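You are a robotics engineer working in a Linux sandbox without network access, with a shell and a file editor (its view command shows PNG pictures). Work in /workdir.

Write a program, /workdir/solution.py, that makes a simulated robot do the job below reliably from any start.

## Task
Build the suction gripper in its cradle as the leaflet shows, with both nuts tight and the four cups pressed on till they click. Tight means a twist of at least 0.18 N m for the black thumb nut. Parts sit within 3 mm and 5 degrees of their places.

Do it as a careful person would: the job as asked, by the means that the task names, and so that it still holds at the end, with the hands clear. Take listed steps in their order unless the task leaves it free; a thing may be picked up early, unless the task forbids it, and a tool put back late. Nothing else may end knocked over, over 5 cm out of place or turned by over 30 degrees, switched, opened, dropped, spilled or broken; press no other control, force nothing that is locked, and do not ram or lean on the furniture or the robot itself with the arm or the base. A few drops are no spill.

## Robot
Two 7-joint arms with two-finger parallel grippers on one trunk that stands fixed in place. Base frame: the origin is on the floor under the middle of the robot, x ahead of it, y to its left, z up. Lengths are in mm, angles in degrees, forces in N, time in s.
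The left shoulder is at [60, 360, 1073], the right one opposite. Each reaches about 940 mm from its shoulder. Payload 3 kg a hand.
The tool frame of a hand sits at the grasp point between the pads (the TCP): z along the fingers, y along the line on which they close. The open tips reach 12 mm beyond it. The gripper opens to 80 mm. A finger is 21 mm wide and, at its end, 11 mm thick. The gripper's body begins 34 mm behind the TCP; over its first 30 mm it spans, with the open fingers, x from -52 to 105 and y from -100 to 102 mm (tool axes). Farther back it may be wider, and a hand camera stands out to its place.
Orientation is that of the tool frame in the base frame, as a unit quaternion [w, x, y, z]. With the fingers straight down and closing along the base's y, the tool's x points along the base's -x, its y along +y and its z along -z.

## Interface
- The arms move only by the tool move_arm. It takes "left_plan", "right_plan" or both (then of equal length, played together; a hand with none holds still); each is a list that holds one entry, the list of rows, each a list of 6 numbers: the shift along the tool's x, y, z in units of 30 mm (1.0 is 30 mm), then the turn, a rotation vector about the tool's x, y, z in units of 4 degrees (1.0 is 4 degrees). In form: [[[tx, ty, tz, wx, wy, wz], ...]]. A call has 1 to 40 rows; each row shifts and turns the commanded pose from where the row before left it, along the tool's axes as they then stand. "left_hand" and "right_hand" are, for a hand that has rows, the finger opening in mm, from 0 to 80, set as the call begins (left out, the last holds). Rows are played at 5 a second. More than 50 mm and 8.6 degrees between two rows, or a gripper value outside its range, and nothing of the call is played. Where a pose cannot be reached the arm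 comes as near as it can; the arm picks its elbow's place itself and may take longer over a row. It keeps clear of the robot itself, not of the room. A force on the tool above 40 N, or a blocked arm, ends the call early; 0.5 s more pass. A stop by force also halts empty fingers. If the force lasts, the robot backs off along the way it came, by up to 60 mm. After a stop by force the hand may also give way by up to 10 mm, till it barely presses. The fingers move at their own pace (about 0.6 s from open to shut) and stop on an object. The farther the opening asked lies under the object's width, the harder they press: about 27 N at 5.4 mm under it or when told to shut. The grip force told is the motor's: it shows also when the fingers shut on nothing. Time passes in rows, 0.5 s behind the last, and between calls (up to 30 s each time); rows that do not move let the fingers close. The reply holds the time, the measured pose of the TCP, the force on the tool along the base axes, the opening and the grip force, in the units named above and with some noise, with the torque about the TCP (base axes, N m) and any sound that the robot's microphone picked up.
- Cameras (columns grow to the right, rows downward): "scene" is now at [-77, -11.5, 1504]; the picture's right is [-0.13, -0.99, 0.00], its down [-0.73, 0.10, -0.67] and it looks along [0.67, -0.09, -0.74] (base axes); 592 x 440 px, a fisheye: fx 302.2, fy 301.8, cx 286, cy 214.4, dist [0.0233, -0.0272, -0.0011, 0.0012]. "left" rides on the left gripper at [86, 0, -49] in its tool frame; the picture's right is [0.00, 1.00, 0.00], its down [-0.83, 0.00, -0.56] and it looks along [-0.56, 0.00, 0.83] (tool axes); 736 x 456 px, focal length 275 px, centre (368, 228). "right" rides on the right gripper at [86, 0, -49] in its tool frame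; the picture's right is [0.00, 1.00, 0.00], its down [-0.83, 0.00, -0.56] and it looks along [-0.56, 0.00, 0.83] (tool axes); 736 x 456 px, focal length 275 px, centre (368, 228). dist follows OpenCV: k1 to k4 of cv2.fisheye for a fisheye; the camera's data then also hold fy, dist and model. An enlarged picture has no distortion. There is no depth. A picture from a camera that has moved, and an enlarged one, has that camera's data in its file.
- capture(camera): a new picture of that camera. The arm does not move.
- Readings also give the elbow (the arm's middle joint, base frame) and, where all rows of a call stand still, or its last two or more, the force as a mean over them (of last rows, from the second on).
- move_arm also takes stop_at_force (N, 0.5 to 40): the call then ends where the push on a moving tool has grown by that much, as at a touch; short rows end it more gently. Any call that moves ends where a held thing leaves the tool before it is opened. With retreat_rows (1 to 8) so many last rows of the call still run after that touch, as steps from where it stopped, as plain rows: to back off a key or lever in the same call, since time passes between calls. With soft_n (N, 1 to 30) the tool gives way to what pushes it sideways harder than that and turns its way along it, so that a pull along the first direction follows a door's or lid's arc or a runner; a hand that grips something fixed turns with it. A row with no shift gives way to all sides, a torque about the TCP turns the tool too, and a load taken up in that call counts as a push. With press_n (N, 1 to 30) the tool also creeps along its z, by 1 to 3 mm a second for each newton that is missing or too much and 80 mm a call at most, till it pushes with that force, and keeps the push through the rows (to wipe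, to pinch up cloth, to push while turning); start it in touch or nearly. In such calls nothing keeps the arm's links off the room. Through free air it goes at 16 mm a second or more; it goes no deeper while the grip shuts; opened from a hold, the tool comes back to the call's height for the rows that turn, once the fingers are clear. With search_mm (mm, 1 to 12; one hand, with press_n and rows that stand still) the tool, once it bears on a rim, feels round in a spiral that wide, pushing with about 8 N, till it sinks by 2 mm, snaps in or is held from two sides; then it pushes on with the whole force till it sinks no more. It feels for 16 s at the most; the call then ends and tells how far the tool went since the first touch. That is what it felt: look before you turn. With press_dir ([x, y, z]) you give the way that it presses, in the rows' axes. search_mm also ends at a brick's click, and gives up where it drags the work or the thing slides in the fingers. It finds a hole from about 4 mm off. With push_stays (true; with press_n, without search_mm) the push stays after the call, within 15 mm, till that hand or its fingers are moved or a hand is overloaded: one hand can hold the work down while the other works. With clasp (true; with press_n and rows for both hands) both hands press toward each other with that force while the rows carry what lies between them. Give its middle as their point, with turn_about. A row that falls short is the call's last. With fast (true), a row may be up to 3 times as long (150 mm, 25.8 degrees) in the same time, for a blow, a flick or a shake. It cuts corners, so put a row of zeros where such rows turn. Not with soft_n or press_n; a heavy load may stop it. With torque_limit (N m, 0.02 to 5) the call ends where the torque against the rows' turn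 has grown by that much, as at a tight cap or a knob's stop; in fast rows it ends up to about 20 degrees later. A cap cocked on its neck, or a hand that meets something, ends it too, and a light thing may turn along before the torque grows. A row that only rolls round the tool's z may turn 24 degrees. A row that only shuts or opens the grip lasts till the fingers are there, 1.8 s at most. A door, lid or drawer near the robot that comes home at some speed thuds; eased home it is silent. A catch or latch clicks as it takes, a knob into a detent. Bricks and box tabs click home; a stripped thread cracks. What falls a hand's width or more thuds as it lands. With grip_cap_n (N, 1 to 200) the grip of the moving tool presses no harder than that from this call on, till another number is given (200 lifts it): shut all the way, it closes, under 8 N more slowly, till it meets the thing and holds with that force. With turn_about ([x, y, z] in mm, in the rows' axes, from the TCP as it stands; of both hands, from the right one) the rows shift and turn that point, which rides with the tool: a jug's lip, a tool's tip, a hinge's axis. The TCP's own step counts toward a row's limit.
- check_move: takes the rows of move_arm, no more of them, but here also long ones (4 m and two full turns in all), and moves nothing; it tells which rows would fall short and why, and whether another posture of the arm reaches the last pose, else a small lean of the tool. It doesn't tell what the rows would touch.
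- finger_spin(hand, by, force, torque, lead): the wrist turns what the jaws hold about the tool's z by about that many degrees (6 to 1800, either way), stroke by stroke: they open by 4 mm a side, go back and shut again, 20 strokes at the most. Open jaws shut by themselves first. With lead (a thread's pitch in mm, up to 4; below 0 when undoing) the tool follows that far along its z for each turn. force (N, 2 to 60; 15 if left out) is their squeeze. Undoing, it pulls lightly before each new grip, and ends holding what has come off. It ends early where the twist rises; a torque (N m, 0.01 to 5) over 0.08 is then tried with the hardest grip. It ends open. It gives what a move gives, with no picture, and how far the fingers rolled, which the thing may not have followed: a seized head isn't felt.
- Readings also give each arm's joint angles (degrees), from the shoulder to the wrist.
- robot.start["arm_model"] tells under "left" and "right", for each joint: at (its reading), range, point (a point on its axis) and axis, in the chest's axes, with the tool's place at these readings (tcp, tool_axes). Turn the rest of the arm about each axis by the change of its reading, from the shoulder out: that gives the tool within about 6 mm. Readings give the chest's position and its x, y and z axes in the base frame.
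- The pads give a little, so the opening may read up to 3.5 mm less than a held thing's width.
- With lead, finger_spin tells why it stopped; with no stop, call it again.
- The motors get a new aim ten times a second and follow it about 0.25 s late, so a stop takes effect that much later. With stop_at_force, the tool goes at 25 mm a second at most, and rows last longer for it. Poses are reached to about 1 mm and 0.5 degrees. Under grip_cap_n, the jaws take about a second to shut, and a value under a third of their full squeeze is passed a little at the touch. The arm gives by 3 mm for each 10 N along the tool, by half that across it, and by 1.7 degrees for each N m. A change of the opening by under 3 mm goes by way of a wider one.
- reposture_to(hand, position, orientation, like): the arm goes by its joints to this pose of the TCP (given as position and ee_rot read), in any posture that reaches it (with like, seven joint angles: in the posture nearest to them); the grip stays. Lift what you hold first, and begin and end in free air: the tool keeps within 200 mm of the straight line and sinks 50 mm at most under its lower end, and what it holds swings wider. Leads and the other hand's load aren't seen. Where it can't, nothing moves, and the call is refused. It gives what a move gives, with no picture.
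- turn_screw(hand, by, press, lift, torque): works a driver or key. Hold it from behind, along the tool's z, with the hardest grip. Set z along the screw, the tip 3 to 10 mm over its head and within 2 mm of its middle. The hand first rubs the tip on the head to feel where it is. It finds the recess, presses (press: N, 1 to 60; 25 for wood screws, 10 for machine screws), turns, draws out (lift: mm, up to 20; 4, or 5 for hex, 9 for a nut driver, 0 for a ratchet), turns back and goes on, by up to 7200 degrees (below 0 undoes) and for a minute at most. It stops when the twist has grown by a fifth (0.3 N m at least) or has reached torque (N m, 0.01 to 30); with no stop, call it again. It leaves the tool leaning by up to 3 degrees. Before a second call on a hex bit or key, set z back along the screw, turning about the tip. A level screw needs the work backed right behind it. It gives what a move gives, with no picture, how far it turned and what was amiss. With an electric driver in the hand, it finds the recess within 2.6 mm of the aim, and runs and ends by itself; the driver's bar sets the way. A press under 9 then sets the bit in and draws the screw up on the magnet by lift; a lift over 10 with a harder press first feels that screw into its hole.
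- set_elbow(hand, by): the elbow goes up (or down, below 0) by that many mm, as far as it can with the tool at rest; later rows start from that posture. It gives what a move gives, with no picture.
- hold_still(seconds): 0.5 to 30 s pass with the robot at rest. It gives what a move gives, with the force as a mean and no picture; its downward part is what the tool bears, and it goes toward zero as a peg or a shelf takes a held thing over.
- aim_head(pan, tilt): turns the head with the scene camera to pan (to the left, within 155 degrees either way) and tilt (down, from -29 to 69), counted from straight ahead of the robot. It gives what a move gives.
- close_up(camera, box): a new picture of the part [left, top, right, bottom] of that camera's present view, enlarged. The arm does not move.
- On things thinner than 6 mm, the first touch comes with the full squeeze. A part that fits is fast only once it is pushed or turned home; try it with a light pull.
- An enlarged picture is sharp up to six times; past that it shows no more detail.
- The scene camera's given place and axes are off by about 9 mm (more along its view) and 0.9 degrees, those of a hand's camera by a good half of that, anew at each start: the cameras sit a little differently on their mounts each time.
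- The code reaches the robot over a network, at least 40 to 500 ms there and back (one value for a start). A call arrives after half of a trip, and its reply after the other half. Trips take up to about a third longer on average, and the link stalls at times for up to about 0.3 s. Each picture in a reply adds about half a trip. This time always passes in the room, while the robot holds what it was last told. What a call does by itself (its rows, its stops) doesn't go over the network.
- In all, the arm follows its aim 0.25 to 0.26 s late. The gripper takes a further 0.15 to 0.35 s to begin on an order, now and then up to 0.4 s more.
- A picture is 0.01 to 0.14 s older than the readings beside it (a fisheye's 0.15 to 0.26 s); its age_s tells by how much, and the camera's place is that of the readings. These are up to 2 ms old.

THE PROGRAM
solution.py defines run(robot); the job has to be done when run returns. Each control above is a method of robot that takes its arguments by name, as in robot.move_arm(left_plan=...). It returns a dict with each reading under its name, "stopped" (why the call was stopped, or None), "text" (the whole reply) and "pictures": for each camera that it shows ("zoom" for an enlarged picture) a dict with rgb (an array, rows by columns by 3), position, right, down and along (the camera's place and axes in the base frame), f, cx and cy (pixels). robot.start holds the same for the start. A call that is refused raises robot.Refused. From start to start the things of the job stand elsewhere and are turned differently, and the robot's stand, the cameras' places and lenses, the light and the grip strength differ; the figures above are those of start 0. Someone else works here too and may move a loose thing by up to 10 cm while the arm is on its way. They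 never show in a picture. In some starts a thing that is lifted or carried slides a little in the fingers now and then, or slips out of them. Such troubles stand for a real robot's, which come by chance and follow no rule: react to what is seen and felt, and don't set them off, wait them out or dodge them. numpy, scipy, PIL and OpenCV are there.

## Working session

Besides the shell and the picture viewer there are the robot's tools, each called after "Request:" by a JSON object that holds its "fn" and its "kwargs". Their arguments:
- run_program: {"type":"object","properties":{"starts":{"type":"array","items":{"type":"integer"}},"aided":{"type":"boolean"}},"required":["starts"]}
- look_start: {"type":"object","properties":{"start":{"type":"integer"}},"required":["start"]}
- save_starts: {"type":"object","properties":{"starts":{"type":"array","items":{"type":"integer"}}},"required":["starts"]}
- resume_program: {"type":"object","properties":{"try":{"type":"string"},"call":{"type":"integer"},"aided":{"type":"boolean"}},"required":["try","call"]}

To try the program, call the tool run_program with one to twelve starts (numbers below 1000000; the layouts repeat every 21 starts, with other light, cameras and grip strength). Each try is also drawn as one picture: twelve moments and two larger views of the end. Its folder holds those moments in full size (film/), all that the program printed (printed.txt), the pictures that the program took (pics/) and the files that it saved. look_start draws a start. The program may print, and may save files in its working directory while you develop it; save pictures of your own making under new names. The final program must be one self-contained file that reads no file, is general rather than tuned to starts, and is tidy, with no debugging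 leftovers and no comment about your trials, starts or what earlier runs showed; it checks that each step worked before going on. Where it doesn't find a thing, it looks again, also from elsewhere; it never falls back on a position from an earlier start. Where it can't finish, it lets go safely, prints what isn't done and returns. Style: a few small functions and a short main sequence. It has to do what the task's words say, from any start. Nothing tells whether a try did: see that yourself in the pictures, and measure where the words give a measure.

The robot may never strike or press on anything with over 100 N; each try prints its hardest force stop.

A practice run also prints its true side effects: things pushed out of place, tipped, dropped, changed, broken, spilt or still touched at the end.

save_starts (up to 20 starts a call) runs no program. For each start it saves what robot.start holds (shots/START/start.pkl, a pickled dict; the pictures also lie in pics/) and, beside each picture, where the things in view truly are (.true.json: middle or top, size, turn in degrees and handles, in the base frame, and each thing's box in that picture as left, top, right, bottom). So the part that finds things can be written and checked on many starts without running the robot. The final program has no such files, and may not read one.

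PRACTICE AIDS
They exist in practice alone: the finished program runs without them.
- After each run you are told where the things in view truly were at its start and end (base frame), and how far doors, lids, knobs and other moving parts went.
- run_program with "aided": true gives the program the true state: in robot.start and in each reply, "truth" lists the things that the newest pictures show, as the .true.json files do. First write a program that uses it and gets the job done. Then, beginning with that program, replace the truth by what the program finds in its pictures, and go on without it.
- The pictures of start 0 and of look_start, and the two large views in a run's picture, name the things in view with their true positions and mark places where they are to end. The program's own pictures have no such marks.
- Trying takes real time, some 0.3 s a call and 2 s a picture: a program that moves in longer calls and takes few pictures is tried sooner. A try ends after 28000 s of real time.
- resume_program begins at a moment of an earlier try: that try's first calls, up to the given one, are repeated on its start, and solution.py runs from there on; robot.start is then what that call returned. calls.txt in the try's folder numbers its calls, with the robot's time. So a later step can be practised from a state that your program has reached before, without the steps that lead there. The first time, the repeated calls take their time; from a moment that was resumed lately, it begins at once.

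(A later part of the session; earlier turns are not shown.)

Request:
{"fn": "run_program", "kwargs": {"starts": [0,3,5,6,7,8,12,13,14,17,18,19], "aided": true}}

```text
start 0: the program ran to its end; ended at 1152 s after 317 calls; force stops 0; side effects: none; picture: runs/017_start0/film.png
truly, at the start (base frame, mm): cup bar middle [674.0, 289.0, 760.0], turned -48.0 degrees; white sleeve middle [596.0, 99.0, 749.0], turned -114.0 degrees; white sleeve middle [561.0, -239.0, 749.0], turned -101.0 degrees; cup bar middle [660.0, -579.0, 760.0], turned 169.0 degrees; white sleeve middle [844.0, -15.0, 749.0], turned -55.0 degrees; white sleeve middle [563.0, 14.0, 749.0], turned 140.0 degrees; black thumb nut middle [698.0, 34.0, 748.0], turned 146.0 degrees; orange suction cup middle [891.0, -334.0, 756.0], turned 157.0 degrees; orange suction cup middle [624.0, -388.0, 756.0], turned 30.0 degrees; black thumb nut middle [673.0, -308.0, 748.0], turned -85.0 degrees; orange suction cup middle [601.0, -481.0, 756.0], turned -65.0 degrees; orange suction cup middle [709.0, -336.0, 753.0], turned 9.0 degrees
truly, at the end (base frame, mm): cup bar middle [714.0, -52.0, 804.0], turned 90.0 degrees; white sleeve middle [774.0, -52.0, 805.0], turned -128.0 degrees; white sleeve middle [654.0, -207.0, 805.0], turned -100.0 degrees; cup bar middle [714.0, -208.0, 804.0], turned 90.0 degrees; white sleeve middle [844.0, -15.0, 749.0], turned -55.0 degrees; white sleeve middle [655.0, -53.0, 805.0], turned 138.0 degrees; black thumb nut middle [714.0, -52.0, 804.0], turned 121.0 degrees; orange suction cup middle [891.0, -334.0, 756.0], turned 157.0 degrees; orange suction cup middle [624.0, -388.0, 756.0], turned 30.0 degrees; black thumb nut middle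 [714.0, -208.0, 804.0], turned -171.0 degrees; orange suction cup middle [601.0, -481.0, 756.0], turned -65.0 degrees; orange suction cup middle [709.0, -336.0, 753.0], turned 9.0 degrees
1141 c316 p122 [w1870 r1367 u195] Not finished: no sleeve was found within reach.

start 3: the program ran to its end; ended at 564 s after 178 calls; force stops 0; side effects: none; picture: runs/017_start3/film.png
truly, at the start (base frame, mm): cup bar middle [885.0, 334.0, 760.0], turned 170.0 degrees; white sleeve middle [587.0, 262.0, 749.0], turned -13.0 degrees; white sleeve middle [609.0, 152.0, 749.0], turned -53.0 degrees; cup bar middle [674.0, -163.0, 760.0], turned -85.0 degrees; white sleeve middle [655.0, 335.0, 749.0], turned 35.0 degrees; white sleeve middle [605.0, 93.0, 747.0], turned -86.0 degrees; black thumb nut middle [813.0, 156.0, 748.0], turned 20.0 degrees; orange suction cup middle [549.0, -228.0, 756.0], turned -177.0 degrees; orange suction cup middle [560.0, -18.0, 756.0], turned -123.0 degrees; black thumb nut middle [620.0, -256.0, 748.0], turned -123.0 degrees; orange suction cup middle [729.0, -280.0, 764.0], turned -51.0 degrees; orange suction cup middle [903.0, -218.0, 756.0], turned -37.0 degrees; gripper beam middle [714.0, 12.0, 775.0], turned -90.0 degrees
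truly, at the end (base frame, mm): cup bar middle [885.0, 334.0, 760.0], turned 170.0 degrees; white sleeve middle [587.0, 262.0, 749.0], turned -13.0 degrees; white sleeve middle [609.0, 152.0, 749.0], turned -53.0 degrees; cup bar middle [655.0, -136.0, 751.0], turned 93.0 degrees; white sleeve middle [655.0, 335.0, 749.0], turned 35.0 degrees; white sleeve middle [605.0, 93.0, 747.0], turned -86.0 degrees; black thumb nut middle [813.0, 156.0, 748.0], turned 20.0 degrees; orange suction cup middle [549.0, -228.0, 756.0], turned -177.0 degrees; orange suction cup middle [560.0, -18.0, 756.0], turned -123.0 degrees; black thumb nut middle [620.0, -256.0, 748.0], turned -123.0 degrees; orange suction cup middle [729.0, -280.0, 764.0], turned -51.0 degrees; orange suction cup middle [903.0, -218.0, 756.0], turned -37.0 degrees
 190 c68 p33 [w502 r221 u74] Trying again: the cup bar has been moved.
 252 c87 p40 [w592 r284 u89] Trying again: the cup bar has left the fingers.
 555 c177 p82 [w1217 r562 u249] Not finished: no cup bar was found within reach.

start 5: the program ran to its end; ended at 1244 s after 357 calls; force stops 0; side effects: none; picture: runs/017_start5/film.png
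truly, at the start (base frame, mm): cup bar middle [657.0, 191.0, 760.0], turned -112.0 degrees; white sleeve middle [903.0, 151.0, 749.0], turned 5.0 degrees; white sleeve middle [764.0, 128.0, 749.0], turned 57.0 degrees; cup bar middle [631.0, -182.0, 760.0], turned -162.0 degrees; white sleeve middle [612.0, -48.0, 749.0], turned -132.0 degrees; white sleeve middle [847.0, 343.0, 749.0], turned -110.0 degrees; black thumb nut middle [639.0, 345.0, 748.0], turned 103.0 degrees; orange suction cup middle [753.0, -227.0, 756.0], turned 92.0 degrees; orange suction cup middle [926.0, -397.0, 756.0], turned -138.0 degrees; black thumb nut middle [691.0, -437.0, 748.0], turned 27.0 degrees; orange suction cup middle [895.0, -197.0, 756.0], turned 89.0 degrees; orange suction cup middle [705.0, -363.0, 756.0], turned 133.0 degrees; gripper beam middle [749.0, -23.0, 775.0], turned -90.0 degrees
truly, at the end (base frame, mm): cup bar middle [749.0, 56.0, 804.0], turned -90.0 degrees; white sleeve middle [903.0, 151.0, 749.0], turned 5.0 degrees; white sleeve middle [689.0, 56.0, 805.0], turned 77.0 degrees; cup bar middle [749.0, -100.0, 804.0], turned 90.0 degrees; white sleeve middle [690.0, -100.0, 805.0], turned -178.0 degrees; white sleeve middle [810.0, 55.0, 805.0], turned -110.0 degrees; black thumb nut middle [749.0, 55.0, 804.0], turned 23.0 degrees; orange suction cup middle [753.0, -227.0, 756.0], turned 92.0 degrees; orange suction cup middle [926.0, -397.0, 756.0], turned -138.0 degrees; black thumb nut middle [749.0, -101.0, 804.0], turned 5.0 degrees; orange suction cup middle [895.0, -197.0, 756.0], turned 89.0 degrees; orange suction cup middle [705.0, -363.0, 756.0], turned 133.0 degrees
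1232 c356 p138 [w2050 r1497 u229] Not finished: no sleeve was found within reach.

start 6: the program ran to its end; ended at 807 s after 250 calls; force stops 0; side effects: none; picture: runs/017_start6/film.png
truly, at the start (base frame, mm): cup bar middle [663.0, 247.0, 760.0], turned 45.0 degrees; white sleeve middle [847.0, 167.0, 747.0], turned -63.0 degrees; white sleeve middle [612.0, 225.0, 749.0], turned -86.0 degrees; cup bar middle [666.0, -143.0, 760.0], turned -99.0 degrees; white sleeve middle [677.0, 146.0, 757.0], turned 157.0 degrees; white sleeve middle [762.0, 406.0, 749.0], turned -35.0 degrees; black thumb nut middle [610.0, -53.0, 748.0], turned 125.0 degrees; orange suction cup middle [757.0, -378.0, 756.0], turned -177.0 degrees; orange suction cup middle [819.0, -224.0, 764.0], turned 93.0 degrees; black thumb nut middle [631.0, 184.0, 748.0], turned -44.0 degrees; orange suction cup middle [650.0, -264.0, 756.0], turned -121.0 degrees; orange suction cup middle [663.0, -346.0, 756.0], turned 68.0 degrees; gripper beam middle [749.0, 47.0, 775.0], turned -90.0 degrees
truly, at the end (base frame, mm): cup bar middle [749.0, 125.0, 804.0], turned 90.0 degrees; white sleeve middle [847.0, 167.0, 747.0], turned -63.0 degrees; white sleeve middle [612.0, 225.0, 749.0], turned -86.0 degrees; cup bar middle [750.0, -9.0, 801.0], turned -90.0 degrees; white sleeve middle [677.0, 146.0, 757.0], turned 157.0 degrees; white sleeve middle [762.0, 406.0, 749.0], turned -35.0 degrees; black thumb nut middle [610.0, -53.0, 748.0], turned 125.0 degrees; orange suction cup middle [757.0, -378.0, 756.0], turned -177.0 degrees; orange suction cup middle [819.0, -224.0, 764.0], turned 93.0 degrees; black thumb nut middle [631.0, 184.0, 748.0], turned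 -44.0 degrees; orange suction cup middle [650.0, -264.0, 756.0], turned -121.0 degrees; orange suction cup middle [663.0, -346.0, 756.0], turned 68.0 degrees
 246 c81 p37 [w597 r286 u85] Trying again: the cup bar has left the fingers.
 347 c109 p48 [w791 r385 u121] Trying again: the cup bar has left the fingers.
 801 c249 p106 [w1591 r858 u294] Not finished: no cup bar was found within reach.

start 7: the program ran to its end; ended at 1026 s after 267 calls; force stops 0; side effects: none; picture: runs/017_start7/film.png
truly, at the start (base frame, mm): cup bar middle [677.0, 146.0, 760.0], turned 169.0 degrees; white sleeve middle [827.0, 235.0, 749.0], turned 94.0 degrees; white sleeve middle [827.0, 43.0, 749.0], turned 124.0 degrees; cup bar middle [684.0, -304.0, 760.0], turned -90.0 degrees; white sleeve middle [563.0, -93.0, 749.0], turned -71.0 degrees; white sleeve middle [875.0, 71.0, 749.0], turned -78.0 degrees; black thumb nut middle [744.0, 32.0, 748.0], turned 77.0 degrees; orange suction cup middle [623.0, -493.0, 756.0], turned -33.0 degrees; orange suction cup middle [834.0, -258.0, 756.0], turned -35.0 degrees; black thumb nut middle [650.0, -412.0, 748.0], turned 127.0 degrees; orange suction cup middle [921.0, -493.0, 756.0], turned -93.0 degrees; orange suction cup middle [860.0, -410.0, 753.0], turned 87.0 degrees; gripper beam middle [714.0, -129.0, 775.0], turned -90.0 degrees
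truly, at the end (base frame, mm): cup bar middle [714.0, -52.0, 804.0], turned -90.0 degrees; white sleeve middle [827.0, 235.0, 749.0], turned 94.0 degrees; white sleeve middle [827.0, 43.0, 749.0], turned 124.0 degrees; cup bar middle [713.0, -208.0, 804.0], turned 89.0 degrees; white sleeve middle [563.0, -93.0, 749.0], turned -71.0 degrees; white sleeve middle [875.0, 71.0, 749.0], turned -78.0 degrees; black thumb nut middle [714.0, -52.0, 810.0], turned 76.0 degrees; orange suction cup middle [623.0, -493.0, 756.0], turned -33.0 degrees; orange suction cup middle [834.0, -258.0, 756.0], turned -35.0 degrees; orange suction cup middle [921.0, -493.0, 756.0], turned -93.0 degrees; orange suction cup middle [860.0, -410.0, 753.0], turned 87.0 degrees
 221 c73 p33 [w538 r243 u80] Trying again: the cup bar has left the fingers.
 492 c153 p61 [w940 r526 u128] Trying again: the thumb nut did not go onto its pin.
 492 c153 p61 [w940 r526 u129] Trying again: no place to put the thumb nut down.
 492 c153 p61 [w941 r526 u129] Trying again: no place to put the thumb nut down.
 492 c153 p61 [w941 r526 u129] Trying again: no place to put the thumb nut down.
 499 c154 p61 [w948 r532 u129] Trying again: the thumb nut has left the fingers.
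1018 c266 p109 [w1801 r1149 u267] Not finished: no thumb nut was found within reach.

start 8: the program ran to its end; ended at 826 s after 213 calls; force stops 0; side effects: none; picture: runs/017_start8/film.png
truly, at the start (base frame, mm): cup bar middle [621.0, 141.0, 760.0], turned 140.0 degrees; white sleeve middle [615.0, 44.0, 749.0], turned 31.0 degrees; white sleeve middle [848.0, 317.0, 749.0], turned 128.0 degrees; cup bar middle [623.0, -246.0, 760.0], turned -109.0 degrees; white sleeve middle [724.0, 108.0, 749.0], turned -158.0 degrees; white sleeve middle [571.0, 173.0, 749.0], turned 83.0 degrees; black thumb nut middle [641.0, 275.0, 748.0], turned 82.0 degrees; orange suction cup middle [602.0, -401.0, 756.0], turned -20.0 degrees; orange suction cup middle [816.0, -213.0, 756.0], turned 88.0 degrees; black thumb nut middle [919.0, -389.0, 748.0], turned 13.0 degrees; orange suction cup middle [743.0, -440.0, 756.0], turned -98.0 degrees; orange suction cup middle [878.0, -257.0, 756.0], turned -35.0 degrees; gripper beam middle [714.0, -59.0, 775.0], turned -90.0 degrees
truly, at the end (base frame, mm): cup bar middle [714.0, 19.0, 804.0], turned 91.0 degrees; white sleeve middle [615.0, 44.0, 749.0], turned 31.0 degrees; white sleeve middle [848.0, 317.0, 749.0], turned 128.0 degrees; cup bar middle [715.0, -137.0, 804.0], turned -89.0 degrees; white sleeve middle [724.0, 108.0, 749.0], turned -158.0 degrees; white sleeve middle [571.0, 173.0, 749.0], turned 83.0 degrees; black thumb nut middle [714.0, 19.0, 804.0], turned 26.0 degrees; orange suction cup middle [602.0, -401.0, 756.0], turned -20.0 degrees; orange suction cup middle [816.0, -213.0, 756.0], turned 88.0 degrees; black thumb nut middle [919.0, -389.0, 748.0], turned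 13.0 degrees; orange suction cup middle [743.0, -440.0, 756.0], turned -98.0 degrees; orange suction cup middle [878.0, -257.0, 756.0], turned -35.0 degrees
 818 c212 p88 [w1531 r950 u228] Not finished: no thumb nut was found within reach.

start 12: the program ran to its end; ended at 2644 s after 832 calls; force stops 0; side effects: none; picture: runs/017_start12/film.png
truly, at the start (base frame, mm): cup bar middle [655.0, 440.0, 760.0], turned 31.0 degrees; white sleeve middle [549.0, 227.0, 749.0], turned -67.0 degrees; white sleeve middle [612.0, 176.0, 749.0], turned 164.0 degrees; cup bar middle [741.0, -113.0, 760.0], turned -72.0 degrees; white sleeve middle [781.0, 370.0, 757.0], turned -75.0 degrees; white sleeve middle [718.0, 241.0, 749.0], turned 18.0 degrees; black thumb nut middle [622.0, 270.0, 748.0], turned 117.0 degrees; orange suction cup middle [931.0, -205.0, 756.0], turned 126.0 degrees; orange suction cup middle [586.0, -58.0, 756.0], turned 172.0 degrees; black thumb nut middle [607.0, -207.0, 748.0], turned -84.0 degrees; orange suction cup middle [883.0, -122.0, 756.0], turned 49.0 degrees; orange suction cup middle [599.0, -301.0, 756.0], turned 75.0 degrees; gripper beam middle [714.0, 83.0, 775.0], turned -90.0 degrees
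truly, at the end (base frame, mm): cup bar middle [714.0, 161.0, 804.0], turned 90.0 degrees; white sleeve middle [549.0, 227.0, 749.0], turned -67.0 degrees; white sleeve middle [612.0, 176.0, 749.0], turned 164.0 degrees; cup bar middle [741.0, -113.0, 760.0], turned -72.0 degrees; white sleeve middle [781.0, 370.0, 757.0], turned -75.0 degrees; white sleeve middle [718.0, 241.0, 749.0], turned 18.0 degrees; black thumb nut middle [622.0, 270.0, 748.0], turned 117.0 degrees; orange suction cup middle [931.0, -205.0, 756.0], turned 126.0 degrees; orange suction cup middle [586.0, -58.0, 756.0], turned 172.0 degrees; black thumb nut middle [607.0, -207.0, 748.0], turned -84.0 degrees; orange suction cup middle [883.0, -122.0, 756.0], turned 49.0 degrees; orange suction cup middle [599.0, -301.0, 756.0], turned 75.0 degrees
008 u1050] Trying again: the hand met something beside the cup bar.
2230 c703 p320 [w3678 r2066 u1073] Trying again: the hand met something beside the cup bar.
2295 c720 p327 [w3762 r2129 u1094] Trying again: the hand met something beside the cup bar.
2454 c775 p352 [w4000 r2294 u1168] Trying again: the hand met something beside the cup bar.
2510 c792 p359 [w4066 r2348 u1179] Trying again: the hand met something beside the cup bar.
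2558 c809 p366 [w4123 r2394 u1191] Trying again: the hand met something beside the cup bar.
2621 c826 p373 [w4203 r2456 u1209] Trying again: the hand met something beside the cup bar.
2634 c831 p375 [w4223 r2469 u1217] Not finished: a cup bar could not be mounted.

start 13: the program ran to its end; ended at 576 s after 176 calls; force stops 0; side effects: none; picture: runs/017_start13/film.png
truly, at the start (base frame, mm): cup bar middle [641.0, 86.0, 760.0], turned -78.0 degrees; white sleeve middle [715.0, 336.0, 749.0], turned -65.0 degrees; white sleeve middle [598.0, 240.0, 749.0], turned -162.0 degrees; cup bar middle [723.0, -248.0, 760.0], turned -65.0 degrees; white sleeve middle [556.0, -15.0, 749.0], turned -48.0 degrees; white sleeve middle [913.0, 118.0, 749.0], turned -141.0 degrees; black thumb nut middle [675.0, 220.0, 748.0], turned 20.0 degrees; orange suction cup middle [608.0, -343.0, 756.0], turned -64.0 degrees; orange suction cup middle [863.0, -250.0, 756.0], turned 42.0 degrees; black thumb nut middle [579.0, -103.0, 748.0], turned 155.0 degrees; orange suction cup middle [668.0, -481.0, 756.0], turned 71.0 degrees; orange suction cup middle [842.0, -468.0, 756.0], turned -165.0 degrees; gripper beam middle [714.0, -59.0, 775.0], turned -90.0 degrees
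truly, at the end (base frame, mm): cup bar middle [641.0, 86.0, 760.0], turned -78.0 degrees; white sleeve middle [715.0, 336.0, 749.0], turned -65.0 degrees; white sleeve middle [598.0, 240.0, 749.0], turned -162.0 degrees; cup bar middle [714.0, -136.0, 804.0], turned -90.0 degrees; white sleeve middle [556.0, -15.0, 749.0], turned -48.0 degrees; white sleeve middle [913.0, 118.0, 749.0], turned -141.0 degrees; black thumb nut middle [675.0, 220.0, 748.0], turned 20.0 degrees; orange suction cup middle [608.0, -343.0, 756.0], turned -64.0 degrees; orange suction cup middle [863.0, -250.0, 756.0], turned 42.0 degrees; black thumb nut middle [579.0, -103.0, 748.0], turned 155.0 degrees; orange suction cup middle [668.0, -481.0, 756.0], turned 71.0 degrees; orange suction cup middle [842.0, -468.0, 756.0], turned -165.0 degrees
 205 c70 p33 [w508 r228 u76] Trying again: the hand met something beside the cup bar.
 567 c175 p79 [w1158 r567 u236] Not finished: no cup bar was found within reach.

start 14: the program ran to its end; ended at 1244 s after 344 calls; force stops 0; side effects: none; picture: runs/017_start14/film.png
truly, at the start (base frame, mm): cup bar middle [561.0, 193.0, 760.0], turned -168.0 degrees; white sleeve middle [715.0, 200.0, 749.0], turned -1.0 degrees; white sleeve middle [770.0, 122.0, 757.0], turned -103.0 degrees; cup bar middle [599.0, -116.0, 760.0], turned 34.0 degrees; white sleeve middle [795.0, 288.0, 757.0], turned 80.0 degrees; white sleeve middle [686.0, 169.0, 749.0], turned -34.0 degrees; black thumb nut middle [587.0, 344.0, 748.0], turned -63.0 degrees; orange suction cup middle [694.0, -248.0, 756.0], turned -4.0 degrees; orange suction cup middle [871.0, -314.0, 756.0], turned -152.0 degrees; black thumb nut middle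 [596.0, -220.0, 748.0], turned 56.0 degrees; orange suction cup middle [629.0, -390.0, 756.0], turned 4.0 degrees; orange suction cup middle [837.0, -131.0, 756.0], turned 47.0 degrees; gripper beam middle [714.0, 12.0, 775.0], turned -90.0 degrees
truly, at the end (base frame, mm): cup bar middle [714.0, 91.0, 804.0], turned -90.0 degrees; white sleeve middle [774.0, 91.0, 805.0], turned -1.0 degrees; white sleeve middle [770.0, 122.0, 757.0], turned -103.0 degrees; cup bar middle [715.0, -65.0, 804.0], turned -90.0 degrees; white sleeve middle [655.0, -65.0, 805.0], turned 126.0 degrees; white sleeve middle [653.0, 91.0, 805.0], turned -17.0 degrees; black thumb nut middle [713.0, 91.0, 804.0], turned -99.0 degrees; orange suction cup middle [694.0, -248.0, 756.0], turned -4.0 degrees; orange suction cup middle [871.0, -314.0, 756.0], turned -152.0 degrees; black thumb nut middle [714.0, -65.0, 804.0], turned 47.0 degrees; orange suction cup middle [629.0, -390.0, 756.0], turned 4.0 degrees; orange suction cup middle [837.0, -131.0, 756.0], turned 47.0 degrees
 266 c93 p41 [w609 r319 u82] Trying again: the cup bar has been moved.
 984 c239 p88 [w1658 r1227 u137] Trying again: the hand met something beside the sleeve.
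1232 c343 p134 [w2036 r1526 u202] Not finished: no sleeve was found within reach.

start 17: the program ran to its end; ended at 2200 s after 679 calls; force stops 0; side effects: none; picture: runs/017_start17/film.png
truly, at the start (base frame, mm): cup bar middle [648.0, 467.0, 760.0], turned 5.0 degrees; white sleeve middle [946.0, 422.0, 749.0], turned 157.0 degrees; white sleeve middle [820.0, 344.0, 757.0], turned 117.0 degrees; cup bar middle [600.0, -97.0, 760.0], turned -160.0 degrees; white sleeve middle [824.0, 197.0, 749.0], turned -27.0 degrees; white sleeve middle [587.0, 48.0, 749.0], turned -126.0 degrees; black thumb nut middle [563.0, 318.0, 748.0], turned 127.0 degrees; orange suction cup middle [565.0, -195.0, 756.0], turned -9.0 degrees; orange suction cup middle [849.0, -81.0, 756.0], turned 38.0 degrees; black thumb nut middle [695.0, -82.0, 748.0], turned 163.0 degrees; orange suction cup middle [760.0, -116.0, 756.0], turned 8.0 degrees; orange suction cup middle [647.0, -250.0, 756.0], turned 40.0 degrees; gripper beam middle [714.0, 83.0, 775.0], turned -90.0 degrees
truly, at the end (base frame, mm): cup bar middle [714.0, 160.0, 804.0], turned 90.0 degrees; white sleeve middle [946.0, 422.0, 749.0], turned 157.0 degrees; white sleeve middle [774.0, 160.0, 805.0], turned 101.0 degrees; cup bar middle [715.0, 5.0, 804.0], turned -90.0 degrees; white sleeve middle [653.0, 160.0, 805.0], turned -147.0 degrees; white sleeve middle [654.0, 4.0, 805.0], turned 143.0 degrees; black thumb nut middle [714.0, 160.0, 804.0], turned 87.0 degrees; orange suction cup middle [565.0, -195.0, 756.0], turned -9.0 degrees; orange suction cup middle [849.0, -81.0, 756.0], turned 38.0 degrees; black thumb nut middle [714.0, 4.0, 804.0], turned 134.0 degrees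; orange suction cup middle [760.0, -116.0, 756.0], turned 8.0 degrees; orange suction cup middle [647.0, -250.0, 756.0], turned 40.0 degrees
2184 c678 p296 [w3391 r2249 u706] Not finished: no sleeve was found within reach.

start 18: the program ran to its end; ended at 2768 s after 1280 calls; force stops 0; side effects: none; picture: runs/017_start18/film.png
truly, at the start (base frame, mm): cup bar middle [730.0, 425.0, 760.0], turned 24.0 degrees; white sleeve middle [863.0, 205.0, 749.0], turned -85.0 degrees; white sleeve middle [595.0, 211.0, 749.0], turned -141.0 degrees; cup bar middle [681.0, -158.0, 760.0], turned 140.0 degrees; white sleeve middle [621.0, 158.0, 749.0], turned 105.0 degrees; white sleeve middle [754.0, 235.0, 749.0], turned -91.0 degrees; black thumb nut middle [588.0, 86.0, 748.0], turned 90.0 degrees; orange suction cup middle [742.0, -200.0, 756.0], turned 127.0 degrees; orange suction cup middle [844.0, -92.0, 756.0], turned -62.0 degrees; black thumb nut middle [699.0, -265.0, 748.0], turned 88.0 degrees; orange suction cup middle [631.0, -313.0, 756.0], turned 151.0 degrees; orange suction cup middle [921.0, -287.0, 756.0], turned 134.0 degrees
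truly, at the end (base frame, mm): cup bar middle [749.0, 125.0, 804.0], turned 91.0 degrees; white sleeve middle [809.0, -31.0, 805.0], turned -131.0 degrees; white sleeve middle [690.0, -31.0, 805.0], turned -157.0 degrees; cup bar middle [749.0, -31.0, 804.0], turned 90.0 degrees; white sleeve middle [689.0, 125.0, 805.0], turned 104.0 degrees; white sleeve middle [809.0, 125.0, 805.0], turned -90.0 degrees; black thumb nut middle [750.0, 125.0, 804.0], turned 106.0 degrees; orange suction cup middle [689.0, -30.0, 830.0], turned 141.0 degrees; orange suction cup middle [844.0, -92.0, 756.0], turned -62.0 degrees; black thumb nut middle [748.0, -31.0, 804.0], turned 75.0 degrees; orange suction cup middle [689.0, 124.0, 830.0], turned 180.0 degrees; orange suction cup middle [921.0, -287.0, 756.0], turned 134.0 degrees
2761 c1279 p570 [w4208 r3520 u407] Not finished: a cup could not be mounted.

start 19: the program ran to its end; ended at 1079 s after 341 calls; force stops 1, the hardest at 40 N; side effects: none; picture: runs/017_start19/film.png
truly, at the start (base frame, mm): cup bar middle [790.0, 277.0, 760.0], turned 94.0 degrees; white sleeve middle [620.0, 340.0, 749.0], turned -76.0 degrees; white sleeve middle [700.0, 364.0, 749.0], turned -29.0 degrees; cup bar middle [642.0, -329.0, 760.0], turned -112.0 degrees; white sleeve middle [697.0, 424.0, 749.0], turned -42.0 degrees; white sleeve middle [594.0, 286.0, 749.0], turned 151.0 degrees; black thumb nut middle [651.0, 248.0, 748.0], turned -30.0 degrees; orange suction cup middle [789.0, -32.0, 764.0], turned 42.0 degrees; orange suction cup middle [564.0, -50.0, 756.0], turned -116.0 degrees; black thumb nut middle [584.0, -222.0, 748.0], turned 180.0 degrees; orange suction cup middle [612.0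, -4.0, 756.0], turned -85.0 degrees; orange suction cup middle [901.0, -120.0, 756.0], turned -83.0 degrees; gripper beam middle [714.0, 83.0, 775.0], turned -90.0 degrees
truly, at the end (base frame, mm): cup bar middle [790.0, 277.0, 760.0], turned 94.0 degrees; white sleeve middle [620.0, 340.0, 749.0], turned -76.0 degrees; white sleeve middle [700.0, 364.0, 749.0], turned -29.0 degrees; cup bar middle [714.0, 5.0, 804.0], turned -90.0 degrees; white sleeve middle [697.0, 424.0, 749.0], turned -42.0 degrees; white sleeve middle [594.0, 286.0, 749.0], turned 151.0 degrees; black thumb nut middle [651.0, 248.0, 748.0], turned -30.0 degrees; orange suction cup middle [789.0, -32.0, 764.0], turned 42.0 degrees; orange suction cup middle [564.0, -50.0, 756.0], turned -116.0 degrees; black thumb nut middle [584.0, -222.0, 748.0], turned 180.0 degrees; orange suction cup middle [612.0, -4.0, 756.0], turned -85.0 degrees; orange suction cup middle [901.0, -120.0, 756.0], turned -83.0 degrees
p97 [w1310 r728 u215] Trying again: the hand met something beside the cup bar.
 774 c250 p104 [w1401 r784 u233] Trying again: the hand met something beside the cup bar.
 836 c267 p111 [w1498 r847 u251] Trying again: the hand met something beside the cup bar.
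 890 c284 p118 [w1584 r902 u269] Trying again: the hand met something beside the cup bar.
 948 c301 p125 [w1666 r961 u283] Trying again: the hand met something beside the cup bar.
 999 c318 p132 [w1737 r1012 u296] Trying again: the hand met something beside the cup bar.
1055 c335 p139 [w1805 r1067 u308] Trying again: the hand met something beside the cup bar.
1068 c340 p141 [w1829 r1079 u317] Not finished: a cup bar could not be mounted.
```

```bash
cd /workdir; R=$(ls runs | tail -1 | cut -d_ -f1); for d in runs/${R}_*; do echo $d $(tail -1 $d/log.txt | cut -c1-100); done
```

```text
runs/017_start0 1141 c316 p122 [w1870 r1367 u195] Not finished: no sleeve was found within reach.
runs/017_start12 2634 c831 p375 [w4223 r2469 u1217] Not finished: a cup bar could not be mounted.
runs/017_start13 567 c175 p79 [w1158 r567 u236] Not finished: no cup bar was found within reach.
runs/017_start14 1232 c343 p134 [w2036 r1526 u202] Not finished: no sleeve was found within reach.
runs/017_start17 2184 c678 p296 [w3391 r2249 u706] Not finished: no sleeve was found within reach.
runs/017_start18 2761 c1279 p570 [w4208 r3520 u407] Not finished: a cup could not be mounted.
runs/017_start19 1068 c340 p141 [w1829 r1079 u317] Not finished: a cup bar could not be mounted.
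runs/017_start3 555 c177 p82 [w1217 r562 u249] Not finished: no cup bar was found within reach.
runs/017_start5 1232 c356 p138 [w2050 r1497 u229] Not finished: no sleeve was found within reach.
runs/017_start6 801 c249 p106 [w1591 r858 u294] Not finished: no cup bar was found within reach.
runs/017_start7 1018 c266 p109 [w1801 r1149 u267] Not finished: no thumb nut was found within reach.
runs/017_start8 818 c212 p88 [w1531 r950 u228] Not finished: no thumb nut was found within reach.
```

```bash
cd /workdir && ls && ls runs | tail -30 && wc -l dev/src/*.py
```

```text
__pycache__
dev
pics
runs
shots
solution.py
start0
006_start17
007_start1
008_start1
009_start1
010_start1
011_start2
012_start1
012_start2
014_start1
014_start2
014_start22
014_start43
015_start2
015_start22
015_start43
016_start1
016_start22
016_start43
017_start0
017_start12
017_start13
017_start14
017_start17
017_start18
017_start19
017_start3
017_start5
017_start6
017_start7
017_start8
  116 dev/src/10_base.py
  153 dev/src/15_parts.py
   34 dev/src/20_view.py
  214 dev/src/25_see.py
   69 dev/src/28_bench.py
  159 dev/src/30_hand.py
  108 dev/src/40_plan.py
  112 dev/src/50_look.py
  249 dev/src/60_steps.py
 1214 total
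```

```bash
cd /workdir && cat dev/src/10_base.py dev/src/15_parts.py dev/src/20_view.py
```

```text
"""Build the suction gripper in its cradle: bars, thumb nuts, sleeves, cups.

The hand cameras are calibrated on the cradle's screws. Parts are found by colour and
measured by fitting their outlines. Each one is taken with a grip that keeps the hand
clear of everything else, measured again in the fingers and felt onto its pin. A part
that lies over, or that no hand can bring to its place in one go, is first stood on bare wood.
"""
from collections import namedtuple
from itertools import product

import cv2
import numpy as np
from scipy.linalg import block_diag
from scipy.ndimage import distance_transform_edt, maximum_filter
from scipy.optimize import least_squares
from scipy.spatial.transform import Rotation

TABLE = 740.0                       # height of the bench top
UP = np.array([0.0, 0.0, 1.0])
DOWN = np.diag([-1.0, 1.0, -1.0])   # fingers straight down, camera toward the robot


class Failed(Exception):
    """A step did not work, and may be tried again."""


class GaveUp(Exception):
    """The job can't be finished."""


# ---------------------------------------------------------------- geometry

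def rotation(vector):
    return Rotation.from_rotvec(vector, degrees=True).as_matrix()


def turn(axis, degrees):
    return rotation(np.multiply.outer(degrees, np.eye(3)["xyz".index(axis)]))


def unit(v):
    return v / np.maximum(np.linalg.norm(v, axis=-1, keepdims=True), 1e-9)


def swing(a, b):
    """The rotation vector of the shortest turn from the direction a to b."""
    axis = np.cross(a, b)
    return unit(axis) * np.degrees(np.arctan2(np.linalg.norm(axis), a @ b))


def bearing(v):
    return np.degrees(np.arctan2(v[..., 1], v[..., 0]))


def tilt(direction):
    return np.degrees(np.arccos(np.clip(direction[..., 2], -1, 1)))


def ramp(value, low, high):
    return np.clip((value - low) / (high - low), 0, 1)


def grid(*axes):
    return np.stack(np.meshgrid(*axes, indexing="ij"), -1).astype(float)


def slab(*ranges):
    """Points, at most 7 mm apart, that fill a box."""
    return grid(*(np.linspace(a, b, int(np.ceil((b - a) / 7)) + 1) for a, b in ranges)).reshape(-1, 3)


def column(x, y, radius, low, high):
    """The corners of an upright post."""
    a = np.linspace(0, 2 * np.pi, 12, endpoint=False)
    return np.vstack([np.c_[x + radius * np.cos(a), y + radius * np.sin(a), z + 0 * a] for z in (low, high)])


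def line(a, b, spacing):
    """Points along a line, and the stretch that each stands for."""
    count = int(np.linalg.norm(b - a) / spacing) + 1
    return a + np.outer((np.arange(count) + 0.5) / count, b - a), np.tile((b - a) / count, (count, 1))


class Pose(namedtuple("Pose", "p R")):
    """A place and axes, or a row of them; a @ b chains two poses."""

    def __matmul__(self, other):
        return Pose(self.p + (self.R @ other.p[..., None])[..., 0], self.R @ other.R)

    def inverse(self):
        return Pose(-self.R.T @ self.p, self.R.T)

    def apply(self, points):
        return np.asarray(points, float) @ self.R.T + self.p

    def spread(self, points):
        """The points, as they lie at each of a row of poses."""
        return points @ self.R.swapaxes(1, 2) + self.p[:, None]

    def pick(self, index):
        return Pose(self.p[index], self.R[index])

    def raised(self, by):
        return Pose(self.p + np.multiply.outer(by, UP), self.R)

    def way_to(self, other):
        """The shift and the rotation vector that lead to another pose, in base axes."""
        turned = Rotation.from_matrix(other.R @ self.R.swapaxes(-1, -2)).as_rotvec(degrees=True)
        return np.concatenate([other.p - self.p, turned], -1)

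    def moved(self, way):
        return Pose(self.p + way[:3], rotation(way[3:]) @ self.R)


def pose(x, y, z, yaw=0.0):
    return Pose(np.array([x, y, z], float), turn("z", yaw))


# ---------------------------------------------------------------- the parts

class Lathe:
    """A solid of revolution about z, from its outer and inner (radius, height) profiles."""

    def __init__(self, outer, inner, holes=(), x=0.0):
        self.outer, self.inner, self.centre = np.array(outer, float), np.array(inner, float), np.array([x, 0, 0])
        self.rings = [*outer, *holes]

    def contains(self, points):
        r, z = np.hypot(points[..., 0] - self.centre[0], points[..., 1]), points[..., 2]
        outer = np.interp(z, self.outer[:, 1], self.outer[:, 0], left=0, right=0)
        return (r < outer - 0.25) & (r > np.interp(z, self.inner[:, 1], self.inner[:, 0]) + 0.1)

    def edges(self, eye):
        """Points on the rings and on the outline of the walls, with the stretch that each stands for."""
        eye = eye - self.centre
        for r, z in self.rings:
            a = np.linspace(0, 2 * np.pi, int(16 + 2 * r), endpoint=False)
            yield (np.c_[r * np.cos(a), r * np.sin(a), z + 0 * a] + self.centre,
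                   np.c_[-np.sin(a), np.cos(a), 0 * a] * max(r * a[1], 1.5))
        for (r0, z0), (r1, z1) in zip(self.outer, self.outer[1:]):
            c = (r0 + (r1 - r0) / (z1 - z0) * (eye[2] - z0)) / (np.hypot(eye[0], eye[1]) + 1e-9)
            for a in np.arctan2(eye[1], eye[0]) + np.arccos(c) * np.array([-1, 1]) if abs(c) < 1 else ():
                ends = np.array([[r * np.cos(a), r * np.sin(a), z] for r, z in ((r0, z0), (r1, z1))])
                yield line(*(ends + self.centre), 1.5)


class Block:
    """A box that stands on the origin."""

    def __init__(self, *size):
        self.half = np.array(size) / 2

    def contains(self, points):
        return (np.abs(points - self.half * UP) < self.half - 0.2).all(-1)

    def edges(self, eye):
        corners = (grid(*[(-1, 1)] * 3).reshape(-1, 3) + UP) * self.half
        for i, k in product(range(8), (1, 2, 4)):
            if not i & k:
                yield line(corners[i], corners[i + k], 4)


class Shape:
    """A thing made of solids, with its origin in the middle of its underside."""

    def __init__(self, pieces):
        self.pieces = pieces
        self.hulls = [np.vstack([points for points, _ in piece.edges(1e4 * UP)]) for piece in pieces]
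        self.points = np.vstack(self.hulls)
        self.height = self.points[:, 2].max()
        self.middle = self.height / 2 * UP
        self.radius = np.linalg.norm(self.points - self.middle, axis=1).max()

    def crosses(self, points, rays, steps):
        """Whether the ray from each point passes through the thing, in its own axes."""
        sight = points[:, None] + rays[:, None] * steps[:, None]
        return np.any([piece.contains(sight).any(1) for piece in self.pieces], 0)

    def outline(self, where, view, pieces=None):
        """The edge points that the camera sees, the directions across them and their lengths."""
        eye = where.inverse().apply(view.camera.p)
        points, stretches = map(np.vstack, zip(*(e for piece in self.pieces[:pieces] for e in piece.edges(eye))))
        rays = unit(eye - points)
        across = np.cross(rays, stretches)
        length = np.linalg.norm(across, axis=1)
        seen = ~self.crosses(points, rays, np.geomspace(0.6, 40, 30)) & (length > 0.3)
        return where.apply(points[seen]), unit(across[seen]) @ where.R.T, length[seen]


def stud(height):
    return Lathe([(3, 0), (3, height - 1), (2, height)], [(-1, 0)])


def stem(low, high, x=0.0):
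    return Lathe([(4, low), (4, high - 2), (2.6, high)], [(-1, 0)], x=x)


# Where the pads take a part, how wide it is there, and how far they may lean when it goes onto its pin.
Grip = namedtuple("Grip", "pose width lean")


class Kind(Shape):
    """A kind of part.

    colour: a measure of red, green and blue, relative to the bench's, and the range in which it tells the part
    rests: the tilts at which it can lie; symmetry: the turn about its axis after which it is the same
    seats: its places in the cradle; pin: what stands above such a place
    """

    def __init__(self, name, pieces, colour, rests, symmetry, grips, seats, pin):
        super().__init__(pieces)
        self.name, self.colour, self.rests, self.seats, self.pin = name, colour, rests, seats, Shape([pin])
        self.grips, self.width = grips, grips[0].width
        self.spins = Pose(np.zeros(3), turn("z", np.arange(0, 360, symmetry)))

    def likeness(self, colours, wood):
        """How much these colours are the part's: 0 and 1 are the ends of the telling range."""
        measure, low, high = self.colour
        return (measure(*np.moveaxis((colours + 3) / wood, -1, 0)) - low) / (high - low)

    def resting(self, R, x, y, floor):
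        """The part turned by R, with its middle over x, y and its lowest point on the floor."""
        place = (np.array([x, y, 0]) - R @ self.middle) * (1, 1, 0)
        return Pose(place, R).raised(floor - (R[..., 2, :] @ self.points.T).min(-1))


class Part:
    """A part of some kind, where it was seen and how well."""

    def __init__(self, kind, where, score=1.0):
        self.kind, self.pose, self.score = kind, where, score
        self.middle, self.points, self.tilt = where.apply(kind.middle), where.apply(kind.points), tilt(where.R[:, 2])

    def covers(self, other):
        return np.linalg.norm((self.points - other.middle)[:, :2], axis=1).min() < 0.4 * other.kind.width + 3


# The cradle with the beam, from its middle on the bench.
PLATE = np.array([84.0, 115.0, 8.0])
SCREWS = np.array([(x, y, 8.9) for x in (-74.5, 74.5) for y in (-104.5, 104.5)] + [(0, -13, 44.6), (0, 13, 44.6)])
STUDS = [(0, -78), (0, 78)]
STEMS = [(x, y) for x in (-60, 60) for _, y in STUDS]
FIXTURES = ([slab((-15, 15), (-97, 97), (33, 49)), column(0, 0, 38, 8, 16), column(0, 0, 22, 8, 35)]
            + [column(x, y, 9, 8, 44) for x, y in STEMS] + [column(x, y, 4, 44, 64) for x, y in STUDS]
            + [slab((-24, 24), (y - 7, y + 7), (8, 42)) for y in (-47, 47)])

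BAR = Kind("cup bar",
           pieces=[Block(150, 22, 12), Lathe([(4, 11.9), (4, 12)], [(5, 0)]), stem(12, 40, -60), stem(12, 40, 60)],
           colour=(lambda r, g, b: np.log(b / r), 0.8, 1.15), rests=(0, 90, 104), symmetry=180,
           grips=[Grip(pose(0, 0, 16.5), 22, 10)] + [Grip(pose(60, 0, 30, yaw), 8, -1) for yaw in (-90, 90)],
           seats=[(*xy, 44) for xy in STUDS], pin=stud(19))
NUT = Kind("thumb nut",
           pieces=[Lathe([(7.5, 0), (7.5, 6), (13.85, 6.1), (13.85, 17)], [(3.3, 0)], [(3.3, 0), (3.3, 17)])],
           colour=(lambda r, g, b: -np.log(np.maximum(r, b * 0.7)), 0.55, 1.3), rests=(0, 45, 90, 180), symmetry=15,
           grips=[Grip(pose(0, 0, 17), 27, 0), Grip(Pose(2 * UP, DOWN), 27, -1)],
           seats=[(*xy, 56) for xy in STUDS], pin=stud(7))
SLEEVE = Kind("sleeve",
              pieces=[Lathe([(8, 0), (8, 18)], [(4.5, 0)], [(4.5, 0), (4.5, 18)])],
              colour=(lambda r, g, b: 0.45 - np.abs(np.log(b / r) - 0.45) + np.log(np.minimum(r / 0.8, 1)), 0.05, 0.25),
              rests=(0, 90), symmetry=15,
              grips=[Grip(pose(0, 0, 15), 16, 20), Grip(Pose(9 * UP, turn("x", 90)), 18, -1)],
              seats=[(*xy, 56) for xy in STEMS], pin=stem(0, 28))
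CUP = Kind("cup",
           pieces=[Lathe([(9, 0), (9, 12.5), (13.5, 17), (10, 21.2), (19, 30.5), (19, 31.5)],
                         [(4, 0), (4, 10), (2.5, 22), (17, 31.5)], [(4, 0), (2.5, 22)])],
           colour=(lambda r, g, b: np.log(r / g), 0.35, 0.65), rests=(0, 70, 180), symmetry=15,
           grips=[Grip(pose(0, 0, 27), 38, 20), Grip(Pose(9 * UP, DOWN), 27, -1)],
           seats=[(*xy, 74) for xy in STEMS], pin=stem(0, 10))
KINDS = (BAR, NUT, SLEEVE, CUP)     # in the leaflet's order

# ---------------------------------------------------------------- pictures

def camera_pose(picture):
    axes = np.array([picture["right"], picture["down"], picture["along"]]).T
    return Pose(np.array(picture["position"]), Rotation.from_matrix(axes).as_matrix())


class View:
    """A picture, with its camera's pose corrected by the error of the mount."""

    def __init__(self, picture, given, mount):
        self.image = picture["rgb"].astype(np.float32)
        self.f, self.centre = picture["f"], np.array([picture["cx"], picture["cy"]]) - 0.5
        self.given = given
        self.remount(mount)

    def remount(self, mount):
        self.camera = self.given @ Pose(mount[:3], rotation(mount[3:]))

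    def pixels(self, points):
        q = self.camera.inverse().apply(points)
        return q[..., :2] / np.maximum(q[..., 2:], 1.0) * self.f + self.centre

    def sample(self, points):
        """The colours at a 2-D array of points in the room; nan where the picture tells nothing."""
        uv = self.pixels(points).astype(np.float32)
        return cv2.remap(self.image, uv[..., 0], uv[..., 1], cv2.INTER_LINEAR, borderValue=(np.nan,) * 3)

    def blank(self, points):
        """Leave out the part of the picture that these points span."""
        hull = cv2.convexHull(np.rint(self.pixels(points)).astype(np.int32))
        cv2.fillConvexPoly(self.image, hull, (np.nan,) * 3)
```

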